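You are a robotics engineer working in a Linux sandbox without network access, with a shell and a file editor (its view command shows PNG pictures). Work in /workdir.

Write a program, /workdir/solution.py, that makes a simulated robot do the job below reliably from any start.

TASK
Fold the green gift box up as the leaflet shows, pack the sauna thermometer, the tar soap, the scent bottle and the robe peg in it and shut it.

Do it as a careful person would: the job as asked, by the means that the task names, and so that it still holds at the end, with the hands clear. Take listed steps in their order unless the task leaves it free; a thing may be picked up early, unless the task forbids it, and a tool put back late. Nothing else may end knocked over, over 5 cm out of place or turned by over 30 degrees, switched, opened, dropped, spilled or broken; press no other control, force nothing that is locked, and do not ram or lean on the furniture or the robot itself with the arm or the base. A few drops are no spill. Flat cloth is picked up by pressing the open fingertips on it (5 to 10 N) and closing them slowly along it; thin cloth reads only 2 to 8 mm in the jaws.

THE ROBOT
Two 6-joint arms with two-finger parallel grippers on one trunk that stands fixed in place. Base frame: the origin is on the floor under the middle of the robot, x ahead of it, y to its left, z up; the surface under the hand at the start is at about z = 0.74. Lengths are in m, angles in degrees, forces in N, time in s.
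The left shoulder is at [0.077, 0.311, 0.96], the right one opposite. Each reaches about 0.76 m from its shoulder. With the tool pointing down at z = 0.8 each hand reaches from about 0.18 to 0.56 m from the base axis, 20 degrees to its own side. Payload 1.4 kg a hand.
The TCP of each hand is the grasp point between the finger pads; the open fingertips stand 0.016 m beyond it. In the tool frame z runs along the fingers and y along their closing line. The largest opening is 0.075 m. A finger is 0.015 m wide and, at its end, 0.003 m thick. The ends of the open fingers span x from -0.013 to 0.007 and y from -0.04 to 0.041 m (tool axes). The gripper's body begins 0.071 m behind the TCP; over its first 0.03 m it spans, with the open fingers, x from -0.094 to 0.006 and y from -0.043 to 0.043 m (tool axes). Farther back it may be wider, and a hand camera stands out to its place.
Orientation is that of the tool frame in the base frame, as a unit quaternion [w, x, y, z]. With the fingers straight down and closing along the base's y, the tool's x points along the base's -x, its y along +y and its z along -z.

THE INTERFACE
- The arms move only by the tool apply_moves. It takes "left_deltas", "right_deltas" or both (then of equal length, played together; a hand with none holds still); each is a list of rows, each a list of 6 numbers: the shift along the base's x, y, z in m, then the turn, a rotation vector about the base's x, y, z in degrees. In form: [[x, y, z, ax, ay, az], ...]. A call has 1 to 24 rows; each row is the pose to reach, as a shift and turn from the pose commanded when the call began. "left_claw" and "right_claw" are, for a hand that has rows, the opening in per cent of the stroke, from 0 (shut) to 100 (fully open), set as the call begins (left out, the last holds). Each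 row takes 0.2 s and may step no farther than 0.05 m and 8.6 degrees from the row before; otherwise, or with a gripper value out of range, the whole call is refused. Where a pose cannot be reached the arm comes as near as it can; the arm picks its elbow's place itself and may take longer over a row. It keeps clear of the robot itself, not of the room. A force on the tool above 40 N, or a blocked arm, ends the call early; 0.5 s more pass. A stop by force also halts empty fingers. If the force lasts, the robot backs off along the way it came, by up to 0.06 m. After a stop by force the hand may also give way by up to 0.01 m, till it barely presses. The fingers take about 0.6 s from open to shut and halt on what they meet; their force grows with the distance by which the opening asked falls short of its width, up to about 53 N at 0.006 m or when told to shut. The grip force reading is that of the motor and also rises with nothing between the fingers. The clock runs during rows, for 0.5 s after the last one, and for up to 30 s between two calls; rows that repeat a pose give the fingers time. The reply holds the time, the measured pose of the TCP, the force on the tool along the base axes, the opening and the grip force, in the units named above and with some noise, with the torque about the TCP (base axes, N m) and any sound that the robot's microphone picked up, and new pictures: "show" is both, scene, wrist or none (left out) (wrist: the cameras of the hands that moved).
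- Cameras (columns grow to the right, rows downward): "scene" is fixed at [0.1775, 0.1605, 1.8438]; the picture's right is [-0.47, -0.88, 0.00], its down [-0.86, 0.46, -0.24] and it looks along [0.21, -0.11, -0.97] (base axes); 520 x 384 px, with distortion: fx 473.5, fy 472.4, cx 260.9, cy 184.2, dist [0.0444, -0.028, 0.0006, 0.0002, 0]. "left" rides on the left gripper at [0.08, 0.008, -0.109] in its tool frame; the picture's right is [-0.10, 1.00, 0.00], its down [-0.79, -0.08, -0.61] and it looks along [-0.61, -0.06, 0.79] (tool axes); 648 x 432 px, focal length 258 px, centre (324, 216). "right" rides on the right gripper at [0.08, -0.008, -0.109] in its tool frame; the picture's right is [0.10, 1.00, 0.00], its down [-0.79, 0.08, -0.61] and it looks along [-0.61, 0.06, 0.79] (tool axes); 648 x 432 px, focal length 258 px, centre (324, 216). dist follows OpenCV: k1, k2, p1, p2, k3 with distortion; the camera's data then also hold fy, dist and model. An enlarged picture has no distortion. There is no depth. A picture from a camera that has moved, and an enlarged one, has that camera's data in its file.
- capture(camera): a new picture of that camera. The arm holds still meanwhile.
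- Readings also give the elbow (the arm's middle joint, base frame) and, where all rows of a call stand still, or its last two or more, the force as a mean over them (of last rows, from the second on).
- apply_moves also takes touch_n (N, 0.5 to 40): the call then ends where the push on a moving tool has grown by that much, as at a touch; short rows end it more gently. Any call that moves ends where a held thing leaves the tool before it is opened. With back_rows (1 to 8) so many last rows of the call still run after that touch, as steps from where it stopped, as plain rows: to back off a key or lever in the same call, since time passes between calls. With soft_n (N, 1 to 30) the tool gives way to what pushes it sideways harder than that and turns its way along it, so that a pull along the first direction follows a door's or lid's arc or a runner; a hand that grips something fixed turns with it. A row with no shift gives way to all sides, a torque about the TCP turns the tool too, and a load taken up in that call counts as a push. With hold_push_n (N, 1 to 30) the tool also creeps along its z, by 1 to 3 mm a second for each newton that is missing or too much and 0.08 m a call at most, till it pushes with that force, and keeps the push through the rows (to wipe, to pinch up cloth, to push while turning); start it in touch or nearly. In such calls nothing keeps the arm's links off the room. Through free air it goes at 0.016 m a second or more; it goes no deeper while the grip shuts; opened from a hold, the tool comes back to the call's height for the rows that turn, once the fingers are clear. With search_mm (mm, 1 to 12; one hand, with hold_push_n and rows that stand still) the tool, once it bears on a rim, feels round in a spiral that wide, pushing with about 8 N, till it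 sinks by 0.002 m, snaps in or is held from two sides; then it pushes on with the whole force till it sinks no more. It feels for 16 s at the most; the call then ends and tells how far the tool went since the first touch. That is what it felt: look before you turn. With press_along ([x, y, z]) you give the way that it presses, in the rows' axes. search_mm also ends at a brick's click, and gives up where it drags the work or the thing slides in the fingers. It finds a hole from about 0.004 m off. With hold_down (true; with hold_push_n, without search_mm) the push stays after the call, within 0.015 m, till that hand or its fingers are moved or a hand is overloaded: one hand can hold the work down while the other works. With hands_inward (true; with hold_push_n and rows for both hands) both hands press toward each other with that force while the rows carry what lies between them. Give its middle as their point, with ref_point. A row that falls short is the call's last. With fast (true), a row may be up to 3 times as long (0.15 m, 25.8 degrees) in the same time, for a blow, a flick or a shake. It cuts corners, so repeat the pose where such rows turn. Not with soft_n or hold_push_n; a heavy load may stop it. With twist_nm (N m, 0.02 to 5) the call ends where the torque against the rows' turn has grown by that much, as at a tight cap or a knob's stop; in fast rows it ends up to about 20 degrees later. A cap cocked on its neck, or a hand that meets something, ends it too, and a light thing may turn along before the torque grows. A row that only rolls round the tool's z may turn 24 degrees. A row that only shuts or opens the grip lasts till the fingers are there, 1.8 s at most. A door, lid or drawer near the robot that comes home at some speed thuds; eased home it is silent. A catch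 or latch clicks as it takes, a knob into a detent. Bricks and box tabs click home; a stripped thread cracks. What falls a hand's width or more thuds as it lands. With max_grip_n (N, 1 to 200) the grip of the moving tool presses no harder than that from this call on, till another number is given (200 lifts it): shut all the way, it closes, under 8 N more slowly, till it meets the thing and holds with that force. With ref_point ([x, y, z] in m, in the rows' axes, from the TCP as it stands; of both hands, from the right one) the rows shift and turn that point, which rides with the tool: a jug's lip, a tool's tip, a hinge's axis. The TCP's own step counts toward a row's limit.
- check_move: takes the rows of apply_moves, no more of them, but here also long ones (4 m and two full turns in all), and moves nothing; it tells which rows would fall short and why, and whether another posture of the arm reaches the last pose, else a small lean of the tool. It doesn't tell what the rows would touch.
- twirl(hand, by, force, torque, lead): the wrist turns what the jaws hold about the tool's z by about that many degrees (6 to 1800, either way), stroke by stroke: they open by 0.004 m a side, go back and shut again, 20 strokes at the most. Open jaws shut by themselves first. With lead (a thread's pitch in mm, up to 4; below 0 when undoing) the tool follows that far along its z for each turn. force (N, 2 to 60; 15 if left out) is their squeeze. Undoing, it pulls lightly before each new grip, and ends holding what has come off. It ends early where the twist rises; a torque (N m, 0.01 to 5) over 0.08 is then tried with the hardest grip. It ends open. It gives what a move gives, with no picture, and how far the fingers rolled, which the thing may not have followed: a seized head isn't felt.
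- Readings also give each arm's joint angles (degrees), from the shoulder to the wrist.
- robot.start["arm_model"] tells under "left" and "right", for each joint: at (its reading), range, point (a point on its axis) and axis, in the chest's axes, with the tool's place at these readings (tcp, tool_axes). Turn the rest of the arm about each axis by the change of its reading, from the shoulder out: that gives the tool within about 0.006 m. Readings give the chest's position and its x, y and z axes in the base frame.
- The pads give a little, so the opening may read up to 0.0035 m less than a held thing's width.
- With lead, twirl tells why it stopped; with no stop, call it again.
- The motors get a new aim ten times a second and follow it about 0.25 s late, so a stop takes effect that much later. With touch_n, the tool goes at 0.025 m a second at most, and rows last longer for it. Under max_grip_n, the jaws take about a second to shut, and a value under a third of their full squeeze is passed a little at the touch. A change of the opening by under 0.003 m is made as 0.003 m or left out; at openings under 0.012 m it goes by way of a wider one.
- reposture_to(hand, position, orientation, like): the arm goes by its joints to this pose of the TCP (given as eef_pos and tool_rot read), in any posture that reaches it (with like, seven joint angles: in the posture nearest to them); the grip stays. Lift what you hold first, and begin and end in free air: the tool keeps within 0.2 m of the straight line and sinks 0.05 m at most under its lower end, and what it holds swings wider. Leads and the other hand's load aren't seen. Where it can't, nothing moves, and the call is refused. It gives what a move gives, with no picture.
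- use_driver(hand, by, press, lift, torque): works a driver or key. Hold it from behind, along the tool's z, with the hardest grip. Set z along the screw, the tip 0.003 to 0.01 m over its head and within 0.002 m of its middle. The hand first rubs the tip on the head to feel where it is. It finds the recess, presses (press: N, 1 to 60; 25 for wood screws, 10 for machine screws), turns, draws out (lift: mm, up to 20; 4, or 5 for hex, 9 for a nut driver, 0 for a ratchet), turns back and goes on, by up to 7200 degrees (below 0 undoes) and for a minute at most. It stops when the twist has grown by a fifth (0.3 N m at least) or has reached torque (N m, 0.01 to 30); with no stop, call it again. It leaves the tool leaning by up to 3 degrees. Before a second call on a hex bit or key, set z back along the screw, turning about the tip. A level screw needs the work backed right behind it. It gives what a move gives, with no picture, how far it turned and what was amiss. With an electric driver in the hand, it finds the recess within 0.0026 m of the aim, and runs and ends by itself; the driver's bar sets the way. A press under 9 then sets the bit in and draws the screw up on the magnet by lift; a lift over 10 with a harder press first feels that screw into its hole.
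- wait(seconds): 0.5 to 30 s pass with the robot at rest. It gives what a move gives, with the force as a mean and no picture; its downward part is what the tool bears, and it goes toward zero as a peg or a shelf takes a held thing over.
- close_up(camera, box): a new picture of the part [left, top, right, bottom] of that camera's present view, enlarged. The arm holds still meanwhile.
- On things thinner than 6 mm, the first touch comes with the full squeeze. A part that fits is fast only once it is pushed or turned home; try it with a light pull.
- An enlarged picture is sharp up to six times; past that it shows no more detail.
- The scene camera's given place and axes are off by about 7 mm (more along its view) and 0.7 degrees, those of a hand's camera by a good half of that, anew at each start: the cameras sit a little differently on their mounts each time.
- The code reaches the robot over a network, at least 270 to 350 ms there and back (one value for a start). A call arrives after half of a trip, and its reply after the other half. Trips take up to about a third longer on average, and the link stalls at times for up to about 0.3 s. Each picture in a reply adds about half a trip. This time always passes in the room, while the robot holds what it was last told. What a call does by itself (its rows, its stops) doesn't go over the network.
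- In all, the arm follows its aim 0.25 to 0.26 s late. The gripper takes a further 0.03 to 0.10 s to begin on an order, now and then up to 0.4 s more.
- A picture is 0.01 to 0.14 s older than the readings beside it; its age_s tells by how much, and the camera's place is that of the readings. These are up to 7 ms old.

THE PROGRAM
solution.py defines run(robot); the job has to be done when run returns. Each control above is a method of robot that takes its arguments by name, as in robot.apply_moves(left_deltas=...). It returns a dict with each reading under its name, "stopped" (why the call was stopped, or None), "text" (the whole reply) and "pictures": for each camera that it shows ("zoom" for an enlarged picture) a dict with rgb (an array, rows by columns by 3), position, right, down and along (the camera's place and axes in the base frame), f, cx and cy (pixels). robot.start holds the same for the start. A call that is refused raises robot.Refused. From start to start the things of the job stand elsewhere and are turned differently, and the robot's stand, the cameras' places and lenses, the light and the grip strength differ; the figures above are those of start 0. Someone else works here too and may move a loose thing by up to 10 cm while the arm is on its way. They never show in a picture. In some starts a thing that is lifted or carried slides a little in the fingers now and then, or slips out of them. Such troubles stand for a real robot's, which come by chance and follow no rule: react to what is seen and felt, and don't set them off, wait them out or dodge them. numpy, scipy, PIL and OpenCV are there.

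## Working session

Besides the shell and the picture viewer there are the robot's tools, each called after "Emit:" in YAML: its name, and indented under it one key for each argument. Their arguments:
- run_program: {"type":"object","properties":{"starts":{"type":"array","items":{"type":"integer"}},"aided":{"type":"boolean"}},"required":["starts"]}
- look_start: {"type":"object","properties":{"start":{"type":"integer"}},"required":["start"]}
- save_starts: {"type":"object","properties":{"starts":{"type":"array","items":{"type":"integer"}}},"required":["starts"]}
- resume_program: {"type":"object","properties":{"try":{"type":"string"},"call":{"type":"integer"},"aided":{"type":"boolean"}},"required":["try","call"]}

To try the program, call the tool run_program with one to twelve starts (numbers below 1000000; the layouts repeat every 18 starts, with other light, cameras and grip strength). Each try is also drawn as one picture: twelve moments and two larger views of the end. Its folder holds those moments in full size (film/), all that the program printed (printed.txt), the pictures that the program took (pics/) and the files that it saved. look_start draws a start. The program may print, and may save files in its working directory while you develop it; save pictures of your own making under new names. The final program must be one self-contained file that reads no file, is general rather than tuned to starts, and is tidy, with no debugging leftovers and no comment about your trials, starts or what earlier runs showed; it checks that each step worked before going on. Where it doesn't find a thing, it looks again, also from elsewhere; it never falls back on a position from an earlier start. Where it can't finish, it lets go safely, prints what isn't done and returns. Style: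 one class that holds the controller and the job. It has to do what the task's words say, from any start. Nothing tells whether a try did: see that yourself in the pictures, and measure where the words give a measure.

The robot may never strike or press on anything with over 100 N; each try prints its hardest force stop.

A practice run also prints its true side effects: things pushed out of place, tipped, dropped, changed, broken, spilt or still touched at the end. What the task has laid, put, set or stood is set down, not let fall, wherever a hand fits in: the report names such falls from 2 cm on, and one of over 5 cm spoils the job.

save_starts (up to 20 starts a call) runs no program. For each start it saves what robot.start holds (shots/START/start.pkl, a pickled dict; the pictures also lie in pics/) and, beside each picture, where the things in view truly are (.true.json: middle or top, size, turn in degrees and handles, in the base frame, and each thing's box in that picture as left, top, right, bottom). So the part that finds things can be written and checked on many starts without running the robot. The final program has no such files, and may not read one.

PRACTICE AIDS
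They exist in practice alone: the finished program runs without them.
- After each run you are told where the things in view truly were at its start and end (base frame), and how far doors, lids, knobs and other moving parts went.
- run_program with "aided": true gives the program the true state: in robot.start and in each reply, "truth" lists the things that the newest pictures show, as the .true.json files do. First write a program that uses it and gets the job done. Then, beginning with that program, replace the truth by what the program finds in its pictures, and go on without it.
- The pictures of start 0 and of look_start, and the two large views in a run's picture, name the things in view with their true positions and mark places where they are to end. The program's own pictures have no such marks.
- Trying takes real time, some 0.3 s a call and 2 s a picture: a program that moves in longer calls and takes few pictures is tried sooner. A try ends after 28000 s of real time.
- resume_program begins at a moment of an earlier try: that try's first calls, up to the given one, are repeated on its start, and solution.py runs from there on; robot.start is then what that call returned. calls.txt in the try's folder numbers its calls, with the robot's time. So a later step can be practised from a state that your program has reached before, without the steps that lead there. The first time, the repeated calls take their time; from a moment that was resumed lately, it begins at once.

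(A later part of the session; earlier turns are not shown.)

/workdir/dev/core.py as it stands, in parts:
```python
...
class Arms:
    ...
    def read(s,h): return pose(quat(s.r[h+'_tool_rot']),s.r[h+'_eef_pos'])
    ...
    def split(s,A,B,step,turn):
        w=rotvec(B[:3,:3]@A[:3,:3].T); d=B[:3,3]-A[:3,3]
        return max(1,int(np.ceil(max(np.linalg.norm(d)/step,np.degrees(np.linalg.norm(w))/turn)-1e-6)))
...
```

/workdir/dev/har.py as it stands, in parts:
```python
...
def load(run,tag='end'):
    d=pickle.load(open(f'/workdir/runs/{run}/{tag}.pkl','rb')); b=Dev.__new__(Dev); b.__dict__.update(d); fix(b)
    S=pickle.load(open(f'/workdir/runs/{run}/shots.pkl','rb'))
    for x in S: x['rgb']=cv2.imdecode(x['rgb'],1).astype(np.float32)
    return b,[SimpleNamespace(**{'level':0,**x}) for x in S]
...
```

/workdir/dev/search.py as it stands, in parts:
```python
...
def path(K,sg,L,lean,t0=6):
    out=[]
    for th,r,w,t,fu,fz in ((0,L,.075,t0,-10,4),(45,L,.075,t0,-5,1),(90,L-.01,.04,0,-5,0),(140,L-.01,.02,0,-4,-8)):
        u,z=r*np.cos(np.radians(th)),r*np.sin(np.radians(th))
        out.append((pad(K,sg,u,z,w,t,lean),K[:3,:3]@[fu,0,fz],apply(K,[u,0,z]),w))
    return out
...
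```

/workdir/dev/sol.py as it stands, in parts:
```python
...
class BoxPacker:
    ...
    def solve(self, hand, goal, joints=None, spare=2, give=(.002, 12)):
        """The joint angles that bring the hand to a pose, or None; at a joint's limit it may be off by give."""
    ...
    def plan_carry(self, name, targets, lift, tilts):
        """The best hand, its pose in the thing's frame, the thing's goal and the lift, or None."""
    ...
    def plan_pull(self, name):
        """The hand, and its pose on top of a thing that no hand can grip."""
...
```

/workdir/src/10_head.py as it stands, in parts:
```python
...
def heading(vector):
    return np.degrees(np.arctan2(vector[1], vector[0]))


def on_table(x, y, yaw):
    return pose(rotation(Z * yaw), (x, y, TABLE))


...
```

```bash
cd /workdir && python3 - <<'EOF'
import glob,re
for f in sorted(glob.glob('runs/1[12]*_*/log.txt')):
    if int(f[5:8])<113: continue
    Ls=open(f).read().split('\n')
    for i,l in enumerate(Ls):
        if '~ pull' in l and '~ pull' not in Ls[i-1]:
            b=next(x for x in Ls[i::-1] if 'thing ' in x); a=next((x for x in Ls[i:] if 'thing ' in x and ' at ' in x),'')
            g=lambda x:re.sub(r'.*thing (......) \d+ ([\d.]+) err (\S+) at (\S+).*',r'\1 \3 \4',x)
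            print(f[5:17],l.split()[0],g(b),'|',l.split(']',2)[2].strip(),'|',Ls[i+1].split(']',2)[-1].strip(),'->',g(a)[7:])
EOF
```

```text
122_start246 [412 ometer -4,-1,0 0.58,0.40 | l[3 -1 -1]w0F11 | l[1 0 1]w0F2 -> -0,2,-0 0.48,0.30
122_start248 [404 ometer 3,2,3 0.69,0.17 | l[3 -1 -3]w0F10 | l[0 -1 1]w0F2 -> 6,4,1 0.52,0.22
124_start266 [419 ometer 4,3,3 0.69,0.17 | l[2 -1 -3]w0F6 | l[0 0 1]w0F3 -> 5,5,1 0.52,0.21
127_start283 [505 be peg -2,-3,-8 0.62,-0.39 | r[3 -1 1]w0F6 | r[0 1 0]w0F2 -> -1,-4,39 0.62,-0.40
127_start283 [516 be peg -1,-1,39 0.62,-0.40 | r[3 2 1]w0F7 | r[1 0 2]w0F3 -> 1,-7,39 0.61,-0.40
127_start284 [440 ometer 3,3,3 0.69,0.17 | l[1 -3 -2]w0F9 | l[0 -1 1]w0F3 -> 4,5,0 0.52,0.20
```

```bash
cd /workdir && cat > /tmp/a.py <<'EOF'
import sys; sys.path.insert(0,'/workdir/dev')
from har import *
b,S=load('127_start283','s14')
name='robe peg'
print(b.things[name][:3,3], b.arms[R].offset.round(1), b.arms[R].base[:3,3])
for s in S:
    if 500<s.n<545 and s.hand==R and 'look_at' in s.where and 'survey' not in s.where:
        g=s.goal; print(s.n, g[:3,3].round(3),'tilt',np.degrees(np.arccos(-g[2,2])).round(0),'toward',heading(g[:,2]).round(), s.truth[name]['centre'])
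for x in (.615,.62,.63,.64,.66,.68):
    b.things[name]=on_table(x,-.39,0)
    p=b.plan_carry(name,cache(partial(b.parking,name)),.042,(0,-15,15,30,-30,40))
    try: q=b.plan_pull(name); T=b.things[name]@q[1]; qq=(np.degrees(np.arccos(-T[2,2])).round(0),q[1][:3,3].round(4), b.solve(R,T).round())
    except Exception as e: qq=e
    print(x, p and np.degrees(np.arccos(-p[1][2,2])).round(0), qq)
print(b.arms[R].limits)
EOF
python3 /tmp/a.py
```

```text
[ 0.6133 -0.3952  0.74  ] [ 0.   0.2  0.2 -1.2  0.7 -1.2] [-0.0001  0.0012  0.0019]
502 [ 0.618 -0.391  0.83 ] tilt 30.0 toward 40.0 [0.615, -0.389, 0.755]
504 [ 0.621 -0.388  0.785] tilt 30.0 toward 40.0 [0.615, -0.389, 0.755]
508 [ 0.485 -0.351  0.86 ] tilt 30.0 toward 40.0 [0.622, -0.401, 0.755]
513 [ 0.626 -0.404  0.83 ] tilt 30.0 toward -10.0 [0.622, -0.401, 0.755]
515 [ 0.628 -0.403  0.785] tilt 30.0 toward -10.0 [0.622, -0.401, 0.755]
519 [ 0.455 -0.448  0.86 ] tilt 30.0 toward -10.0 [0.616, -0.399, 0.755]
540 [ 0.615 -0.404  0.83 ] tilt 40.0 toward 30.0 [0.616, -0.399, 0.755]
542 [ 0.615 -0.402  0.785] tilt 40.0 toward 30.0 [0.616, -0.399, 0.755]
0.615 None (np.float64(40.0), array([0.0041, 0.0035, 0.0335]), array([-16.,  60.,  64.,  32.,  57., -49.]))
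0.62 None (np.float64(40.0), array([0.0041, 0.0035, 0.0335]), array([-16.,  61.,  61.,  33.,  58., -49.]))
0.63 None (np.float64(40.0), array([0.004 , 0.0035, 0.0335]), array([-16.,  64.,  56.,  35.,  58., -49.]))
0.64 None (np.float64(50.0), array([0.0034, 0.003 , 0.0344]), array([-18.,  62.,  64.,  22.,  49., -47.]))
0.66 None (np.float64(50.0), array([0.0034, 0.003 , 0.0344]), array([-17.,  68.,  53.,  28.,  49., -47.]))
0.68 None the robe peg lies out of reach
[[-148.  173.]
 [ -88.  118.]
 [  30.  175.]
 [ -88.   88.]
 [   2.  178.]
 [-118.  118.]]
```

```bash
cd /workdir; ls; ls src dev tools bak; wc -l src/*; cat solution.py | head -20
```

```text
bak
dev
pics
runs
shots
solution.py
src
start0
tools
view
bak:
solution_run125.py
src_1712
src_1940
src_1945
src_2010

dev:
__pycache__
boxmodel.py
cal1.py
cal2.py
cal3.py
cal4.py
cal_0.pkl
coll.npy
core.py
ctl.py
dry.py
ed.py
ex.py
fitcoll.py
fold1.py
full.py
gaps.py
har.py
keys.py
meas.py
mk.py
nipx.py
plan.py
plat.pkl
search.py
shape.py
show.py
smk.py
sol.py
sol_old.py
tdata.pkl
tdata.py
tev.py
tips.py
tshow.py
tsw.py
x1.py
x_cal.py

src:
10_head.py
20_arms.py
30_see.py
35_things.py
40_handle.py
50_fold.py
60_lid.py
70_job.py
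90_run.py

tools:
endpics
last.sh
lg
maps.py
montage.py
py
rect.py
sm
smk
wl
zs
   368 src/10_head.py
   337 src/20_arms.py
   359 src/30_see.py
    92 src/35_things.py
   304 src/40_handle.py
   325 src/50_fold.py
    95 src/60_lid.py
    89 src/70_job.py
     4 src/90_run.py
  1973 total
import sys; sys.path.insert(0,'/workdir/dev')
from har import *
def run(robot): guarded(robot, lambda b:b.play())
```

```bash
cd /workdir; cat src/50_fold.py
```

```text
    # ------------------------------------------------------------------ folding the outer panels

    def crease(self, name, along=0, finger=1, lean=0):
        """A crease on the table as a hand works at it: x points out over the flat panel and z up.

        finger is 1 if the finger on the tool's +y is the outer one; lean is about the closing line.
        """
        panel = PANELS[name]
        out = np.cross(Z, panel.axis)
        frame = pose(np.stack([out, np.cross(Z, out), Z], 1), panel.pivot * [1, 1, 0] + np.abs(panel.axis) * along)
        rim = PANELS['inner wall' if name == 'wall top' else name].outline
        return SimpleNamespace(frame=self.box @ frame, finger=finger, lean=lean,
                               length=(rim @ out[:2]).max() - panel.pivot @ out)

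    @staticmethod
    def pad(crease, side, out, up, width, roll, force=(0, 0), torque=0):
        """An aim that puts the outer (side 1) or inner (side -1) fingertip at a spot by a crease."""
        turn = rotation(Y * roll) @ rotation(X * crease.lean) @ np.stack([Y * crease.finger, X * crease.finger, -Z], 1)
        spot = [out, 0, up + .007 * abs(sincos(crease.lean)[0])]
        frame = crease.frame @ pose(turn, spot) @ shift(0, -side * crease.finger * width / 2, 0)
        return pushing(frame, crease.frame[:3, ::2] @ force, apply(crease.frame, spot), -crease.frame[:3, 1] * torque)

    def nip(self, name, hand, *where, inset=.018, press=22, roll=-26):
        """Lifts a flat panel's edge: one finger presses inside the crease and the hand rolls over it."""
        crease = self.crease(name, *where)
        span = inset + crease.length
        opening = min(STROKE, span + .008)

        def aim(width, roll, force=0, torque=0, up=CARD):
            return self.pad(crease, -1, -inset, up, width, roll, (-2 * (torque > 0), -force), torque)

        self.approach({hand: aim(opening, -5)[0]}, {hand: opening})
        self.go(hand, aim(opening, 2.5, up=.008), aim(opening, 2.5), aim(opening, 2.5, press))
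        self.go(hand, aim(span + .001, 3, press), jaw=span - .016, grip=7, hold=1)
        self.go(hand, aim(span, 3, press), grip=10.5)
        width = self.arms[hand].width
        self.go(hand, aim(width, 3, press), aim(width, -2, press, .2), aim(width - .001, roll / 2, press - 1, .3),
                aim(width - .003, roll, press - 5, .3), grip=16, step=.03, turn=7, ramp=9)
        self.go(hand, aim(STROKE, -8, 8), aim(STROKE, -5, up=.008), aim(STROKE, -5, up=.07),
                jaw=STROKE, grip=200, step=.02, turn=8)
        self.angles[name] = 12

    def holding(self, recipe):
        return tool(apply(self.box, [*recipe.spot, CARD]), *recipe.hold)

    def hold_down(self, hand, spot, force):
        self.go(hand, lifted(spot, .005), spot, pushing(spot, -Z * force), step=.02)

    def lift_off(self, hand):
        spot = self.goal(hand)
        self.go(hand, spot, lifted(spot, .08), step=.025, ramp=8)

    def sweep(self, name, end):
        """Sweeps a raised panel over to an angle with the outer finger, while the other hand holds the box."""
        recipe, start = EDGES[name], max(10, self.angles[name])
        hand, crease = recipe.sweep[0], self.crease(name, *recipe.sweep[1:])
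        spot, depth = self.holding(recipe), min(.012, crease.length * sincos(start)[0])

        def step(aims, jaw=None, force=recipe.force, **options):
            holds = [pushing(spot, -Z * force - .4 * wrench[:3] * [1, 1, 0]) for _, wrench in aims]
            self.move({hand: aims, OTHER[hand]: holds}, jaw and {hand: jaw}, **{'step': .01, 'ramp': 3, **options})

        def edge(angle, force, gap=0, below=depth):
            sin, cos = sincos(angle)
            return self.pad(crease, 1, crease.length * cos + gap, crease.length * sin - below, STROKE,
                            recipe.rolls[0], force)

        def arc(angle, push, below):
            sin, cos = sincos(angle)
            return edge(angle, (-push * cos - 4 * sin, 4 * cos - push * sin), 0, max(depth, below))

        def face(angle, force):
            sin, cos = sincos(angle)
            radius = crease.length - .01
            return self.pad(crease, 1, radius * cos + CARD / 2 * sin, radius * sin + CARD / 2 * (1 - cos), .03,
                            np.interp(angle, (90, 150), (0, recipe.rolls[1])), (-force * sin, force * cos))

        self.approach({hand: edge(start, (0, 0), .008)[0], OTHER[hand]: spot}, {hand: STROKE, OTHER[hand]: 0})
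        self.hold_down(OTHER[hand], spot, recipe.force)
        step([edge(start, (0, 0), .008, depth - .002), edge(start, (0, -1), .007), edge(start, (-3, -1))]
             + ([edge(start, (-6.5, -1))] if start < 45 else []), step=.015)
        stops = (15, 8, 0), (25, 6.5, 0), (35, 4, .004), (50, 2.5, .008), (65, 1, .01), (80, 0, .01)
        rise = [arc(*stop) for stop in stops if stop[0] > start + 3]
        for aims, ramp in ((rise[:2], 1.5), (rise[2:], 3)):
            if aims:
                step(aims, ramp=ramp)
        angle, force = max(80, start), min(5, recipe.push)
        for _ in range(7):
            ahead = min(end, angle + 38)
            step([face((angle + ahead) / 2, force), face(ahead, force if ahead < end else max(force, recipe.push))],
                 jaw=.03, force=recipe.force * (.75 if ahead < 125 else .5))
            out, _, up = apply(inverse(crease.frame) @ self.tip(hand), Y * crease.finger * self.arms[hand].width / 2)
            angle = heading([out, up - .007 * abs(sincos(crease.lean)[0])]) % 360
            if ahead == end and angle > end - 12:
                break
            force = np.clip(force + (ahead - angle) * .09, 3, 12)
        self.wait(3)
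        self.angles[name] = np.interp(end, *SPRING_BACK)
        self.angles.update({ear: -40 for ear in EARS if PANELS[ear].parent == name})
        back = [face(angle, 0) for angle in np.linspace(end - 15, self.angles[name] - 20, 4)]
        step(back + [pushing(self.raised(hand, shift(*crease.frame[:3, 0] * .006) @ back[-1][0], .08), np.zeros(3))],
             force=.4 * recipe.force, step=.015, ramp=6)
        self.lift_off(OTHER[hand])

    def fold_edge(self, name):
        """Folds an outer panel so far over that it springs back to where it should rest."""
        recipe = EDGES[name]
        low, wish = recipe.rest
        end = np.interp(wish, *SPRING_BACK[::-1])
        self.loose = [name] + [other for other, panel in PANELS.items() if panel.parent == name]

        def fold():
            nonlocal end
            self.place_box(recipe.station)
            if self.angles[name] < 20:
                self.nip(name, *recipe.nip)
                self.observe()
            elif self.angles[name] > wish - 30:
                end = min(172, end + (wish - self.angles[name]) / .65)
            if self.angles[name] > 4:
                self.sweep(name, end)

        self.achieve(f'the {name} is not folded up', fold, lambda: self.angles[name] >= low, tries=8)

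    # ------------------------------------------------------------------ the ears and the front wall

    def steadying(self, hand):
        """Where a hand holds the blank down while the other works at the far end of the floor."""
        return self.over_box([0, .185, CARD]) if hand == R else self.over_box([0, -.16, CARD], -90, 20, -90)

    def at_ear(self, name, angle, force=0, gap=.006):
        """An aim for the shut fingertips on the outer face of an ear that is folded by an angle."""
        panel, postures = PANELS[name], np.transpose(EARS[name][1])
        frame = panel_frames({panel.parent: 90, name: angle})[name]
        spot = np.copysign([.1015 + np.interp(angle, (0, 70), (.012, .03)),
                            abs(panel.pivot[1]) + np.interp(angle, (10, 70), (.05, .038))], panel.outline[0])
        turns = (np.interp(angle, postures[0], values) for values in postures[1:])
        return pushing(self.over_box(apply(frame, [*spot, -gap]), *turns), (self.box @ frame)[:3, 2] * force)

    def fold_ear(self, name):
        """Pushes an ear round with the shut fingertips, while the other hand holds the blank."""
        hand, aim = EARS[name][0], partial(self.at_ear, name)
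        start, spot = min(self.angles[name] - 3, -45) if self.angles[name] < 40 else 0, self.steadying(OTHER[hand])
        self.approach({hand: aim(start, 0, .022)[0], OTHER[hand]: spot}, {hand: 0, OTHER[hand]: STROKE})
        self.hold_down(OTHER[hand], spot, 15)
        self.go(hand, aim(start, 0, .022), *map(aim, np.linspace(start, 0, 4)))
        self.go(hand, *(aim(angle, .7) for angle in (*range(15, 166, 15), 170)), step=.012)
        self.wait(2)
        self.go(hand, aim(140), lifted(aim(130)[0], .04))
        self.lift_off(OTHER[hand])
        self.angles[name] = 92

    def nudge(self, name):
        """Pushes a side upright, where the friction in its crease holds it."""
        sign, inward = np.sign(PANELS[name].pivot[0]), 1 if self.angles[name] < 90 else -1

        def aim(gap, force=0):
            out = .048 * sincos(90 + 3 * inward)[1] + (.006 + gap) * inward
            spot = [sign * (.1015 + out), .05 if inward > 0 else .02, .038]
            return pushing(self.over_box(spot, 70, 10 - 10 * sign, 70), self.box[:3, 0] * -sign * inward * force)

        self.approach({R: aim(.025)[0], L: self.steadying(L)}, {R: 0, L: STROKE})
        self.hold_down(L, self.steadying(L), 15)
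        self.go(R, aim(.025), aim(.012), aim(0, 1.5), step=.01, hold=1)
        self.go(R, aim(.02), lifted(aim(.02)[0], .04))
        self.lift_off(L)
        self.angles[name] = 90

    def fold_ears(self, end):
        """Folds in the two ears of the far or the near side, and sets that side upright."""
        def fold(name):
            self.place_box(end + ' ears')
            self.fold_ear(name)

        self.loose = [*SIDES_UP, *EARS]
        for name in (end + ' front ear', end + ' back ear'):
            self.achieve(f'the {name} is not folded in', partial(fold, name), lambda: self.angles[name] > 78)
        self.achieve(None, partial(self.nudge, end + ' side'), lambda: 86 < self.angles[end + ' side'] < 92.6, tries=3)

    def at_front(self, side, out, up, width, roll, force=(0, 0)):
        """An aim for the left hand's outer or inner fingertip by the front crease; lengths are in mm."""
        return self.pad(self.crease('front wall'), side, out / 1000, up / 1000, width / 1000, roll, force)

    def go_front(self, *aims, jaw=None, **options):
        """Moves the left hand at the front wall, where it does no harm if the card slips in the fingers."""
        step, hold = partial(self.go, L, *aims, jaw=jaw and jaw / 1000), (self.goal(R), self.arms[R].wrench)
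        options = {'step': .012, 'ramp': 3, **options}
        try:
            step(**options)
        except RuntimeError as trouble:
            if 'left the tool' not in str(trouble):
                raise
            self.anchor(L)
            self.anchor(R)
            self.go(R, hold)
            step(**options)

    def front_spot(self, name, y):
        """How far a spot on the front panels is from the front crease, in mm, and its angle from the table."""
        _, y, z = apply(panel_frames(self.angles)[name], [0, y, 0]) - PANELS['front wall'].pivot * [1, 1, 0]
        return 1000 * np.hypot(y, z), heading([-y, z])

    def hook_front(self, radius, start, end):
        """Gets the outer finger under a spot of the front panels and lifts it round the front crease."""
        def aim(angle, push, lift, gap=0):
            sin, cos = sincos(angle)
            below = np.clip(radius * sin - 2.5, 0, 10)
            roll = np.interp(angle, (20, 90), (36, 28))
            return self.at_front(1, radius * cos - below * .65 * cos + 2 * sin + gap, radius * sin - below, 75, roll,
                                 (-push * cos - lift * sin, lift * cos - push * sin))

        lift, low = 230 / radius, -1 if start < 10 else 0
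        self.approach({L: aim(start, 0, 0, 16)[0], R: self.floor_hold()}, {L: STROKE, R: 0})
        self.hold_down(R, self.floor_hold(), 20)
        self.go_front(aim(start, 0, 0, 16), aim(start, 0, low, 12), aim(start, 3, low), aim(start, 4, 1))
        self.go_front(*(aim(angle, np.interp(angle, (10, 50), (3.5, 0)), lift)
                        for angle in np.linspace(start, end, 8)[1:]))
        return aim

    def floor_hold(self):
        return self.over_box([0, .045, CARD], 0, 28, 90)

    def over_front(self, angle, width, roll=0, force=6, radius=33):
        """An aim for the inner fingertip on the inner wall, when that is rolled over by an angle."""
        (sin, cos), (top_sin, top_cos) = sincos(angle), sincos(min(90, .72 * angle))
        out, up = 1.5 * cos - 6.7 * top_sin - radius * sin, 49.6 + 6.7 * top_cos + radius * cos + 1.5 * sin
        return self.at_front(-1, out, up, width, roll, (-force * cos, -force * sin))

    def lift_front(self):
        """Gives the flat front wall its first fold."""
        self.nip('wall top', L, .022, inset=.016, press=24, roll=-30)
        self.observe()
        radius, start = self.front_spot('inner wall', -.183)
        aim = self.hook_front(radius, max(3.5, start), 70)
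        self.go_front(aim(55, 0, 1), aim(40, 0, 0), aim(25, 0, 0, 12), lifted(aim(25, 0, 0, 18)[0], .07), step=.02)
        self.lift_off(R)
        self.angles.update(zip(FRONT, (27, 10, 2)))

    def raise_front(self):
        """Raises the front wall by the inner wall's end and gets the fingers either side of its top."""
        def arc(angle, push, gap=0):
            sin, cos = sincos(angle)
            return self.at_front(-1, radius * cos + 3.5 + gap, radius * sin - min(17, angle / 3), 0, 20,
                                 (-push, push * cos / 3))

        radius, start = self.front_spot('inner wall', -.183)
        self.approach({L: arc(start, 0, 15)[0], R: self.floor_hold()}, {L: 0, R: 0})
        self.hold_down(R, self.floor_hold(), 20)
        self.go_front(arc(start, 0, 15), arc(start, 1),
                      *(arc(angle, 3) for angle in np.linspace(start, 80 + start - self.angles['front wall'], 7)[1:]))
        self.go_front(self.over_front(max(25, self.curl() + 10), 0, 15, 4, 28))
        self.go_front(self.over_front(60, 46, 15, 5, 30), jaw=46, step=.02)
        for angle, roll in ((75, 22), (90, 16)):
            self.go_front(self.over_front(angle, 46, roll), jaw=46, grip=20)

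    def raise_curled_front(self):
        """Raises a front wall whose top is already curled, and reaches over the inner wall's end."""
        self.hook_front(*self.front_spot('wall top', -.131), 90)
        steep = np.interp(self.curl(), (30, 90), (74, 32))
        for up, width, roll in ((41, 75, steep), (41, 64, steep), (41, 54, steep), (41, 44, steep), (36, 44, 24)):
            self.go_front(self.at_front(1, 2, up, width, roll, (-3, 0)), jaw=width, grip=20)

    def curl(self):
        return self.angles['wall top'] + self.angles['inner wall']

    def astride(self, roll, press=0, up=22):
        return self.at_front(0, -3.5, up, 0, roll, (0, -press))

    def roll_front(self):
        """Rolls the inner wall down over the ears and draws it down till its tabs click into their slots."""
        step, astride, clicks, curl = self.go_front, self.astride, self.clicks, self.curl()
        self.angles.update(zip(FRONT, (50, 45, 30)))
        for angle, width, roll in ((105, 43, 10), (120, 41, 4), (135, 35, 0), (150, 27, 0)):
            step(self.over_front(angle, width, roll, np.clip((angle - curl) / 13, 0, 6)), jaw=width)
            if self.tip(L)[2, 3] > self.goal(L)[2, 3] + .014:
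                raise RuntimeError('the inner wall is caught')
        step(self.over_front(165, 18, 0, 4), jaw=18, hold=1)
        step(self.at_front(-1, -16, 17, 18, 0), jaw=0, grip=200, hold=8)
        if self.arms[L].width < .007:
            raise RuntimeError('the rolled wall is not in the fingers')
        for _ in range(5):
            locked = self.clicks > clicks + 1
            step(astride(12), jaw=0, hold=2)
            step(astride(0, 6), hold=1)
            step(astride(-12, 12), hold=2)
            step(astride(-8, 4), astride(0), astride(6), jaw=16, hold=1)
            if locked:
                break
        step(astride(0), jaw=24, hold=1)
        step(astride(0, 0, 65))
        self.lift_off(R)
        if self.clicks > clicks:
            self.angles.update(dict.fromkeys(FRONT, 90))

    def press_front(self):
        """Presses the rolled wall home and its top level, with the fingertips across it."""
        top = self.over_box([0, -.078, .051], -90)
        self.approach({L: top}, {L: 0})
        self.go(L, lifted(top, .005), pushing(top, -5 * Z), pushing(top, -21 * Z), ramp=3, hold=3)
        self.go(L, top, lifted(top, .03))

    def fold_front(self):
        """Raises the front wall and rolls its inner wall over the ears till it is locked."""
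        def stands():
            return self.angles['front wall'] > 72

        def act():
            self.loose = FRONT
            self.place_box('near ears')
            if stands():
                self.press_front()
                self.loose = ['front wall']
                self.angles.update(dict.fromkeys(FRONT, 90))
            elif self.front_spot('inner wall', -.183)[1] < 20:
                self.lift_front()
            elif self.curl() < 28:
                self.raise_front()
                self.roll_front()
            else:
                self.raise_curled_front()
                self.roll_front()

        self.loose = FRONT
        self.achieve('the front wall is not locked', act, lambda: stands() and self.loose != FRONT, tries=12)
```

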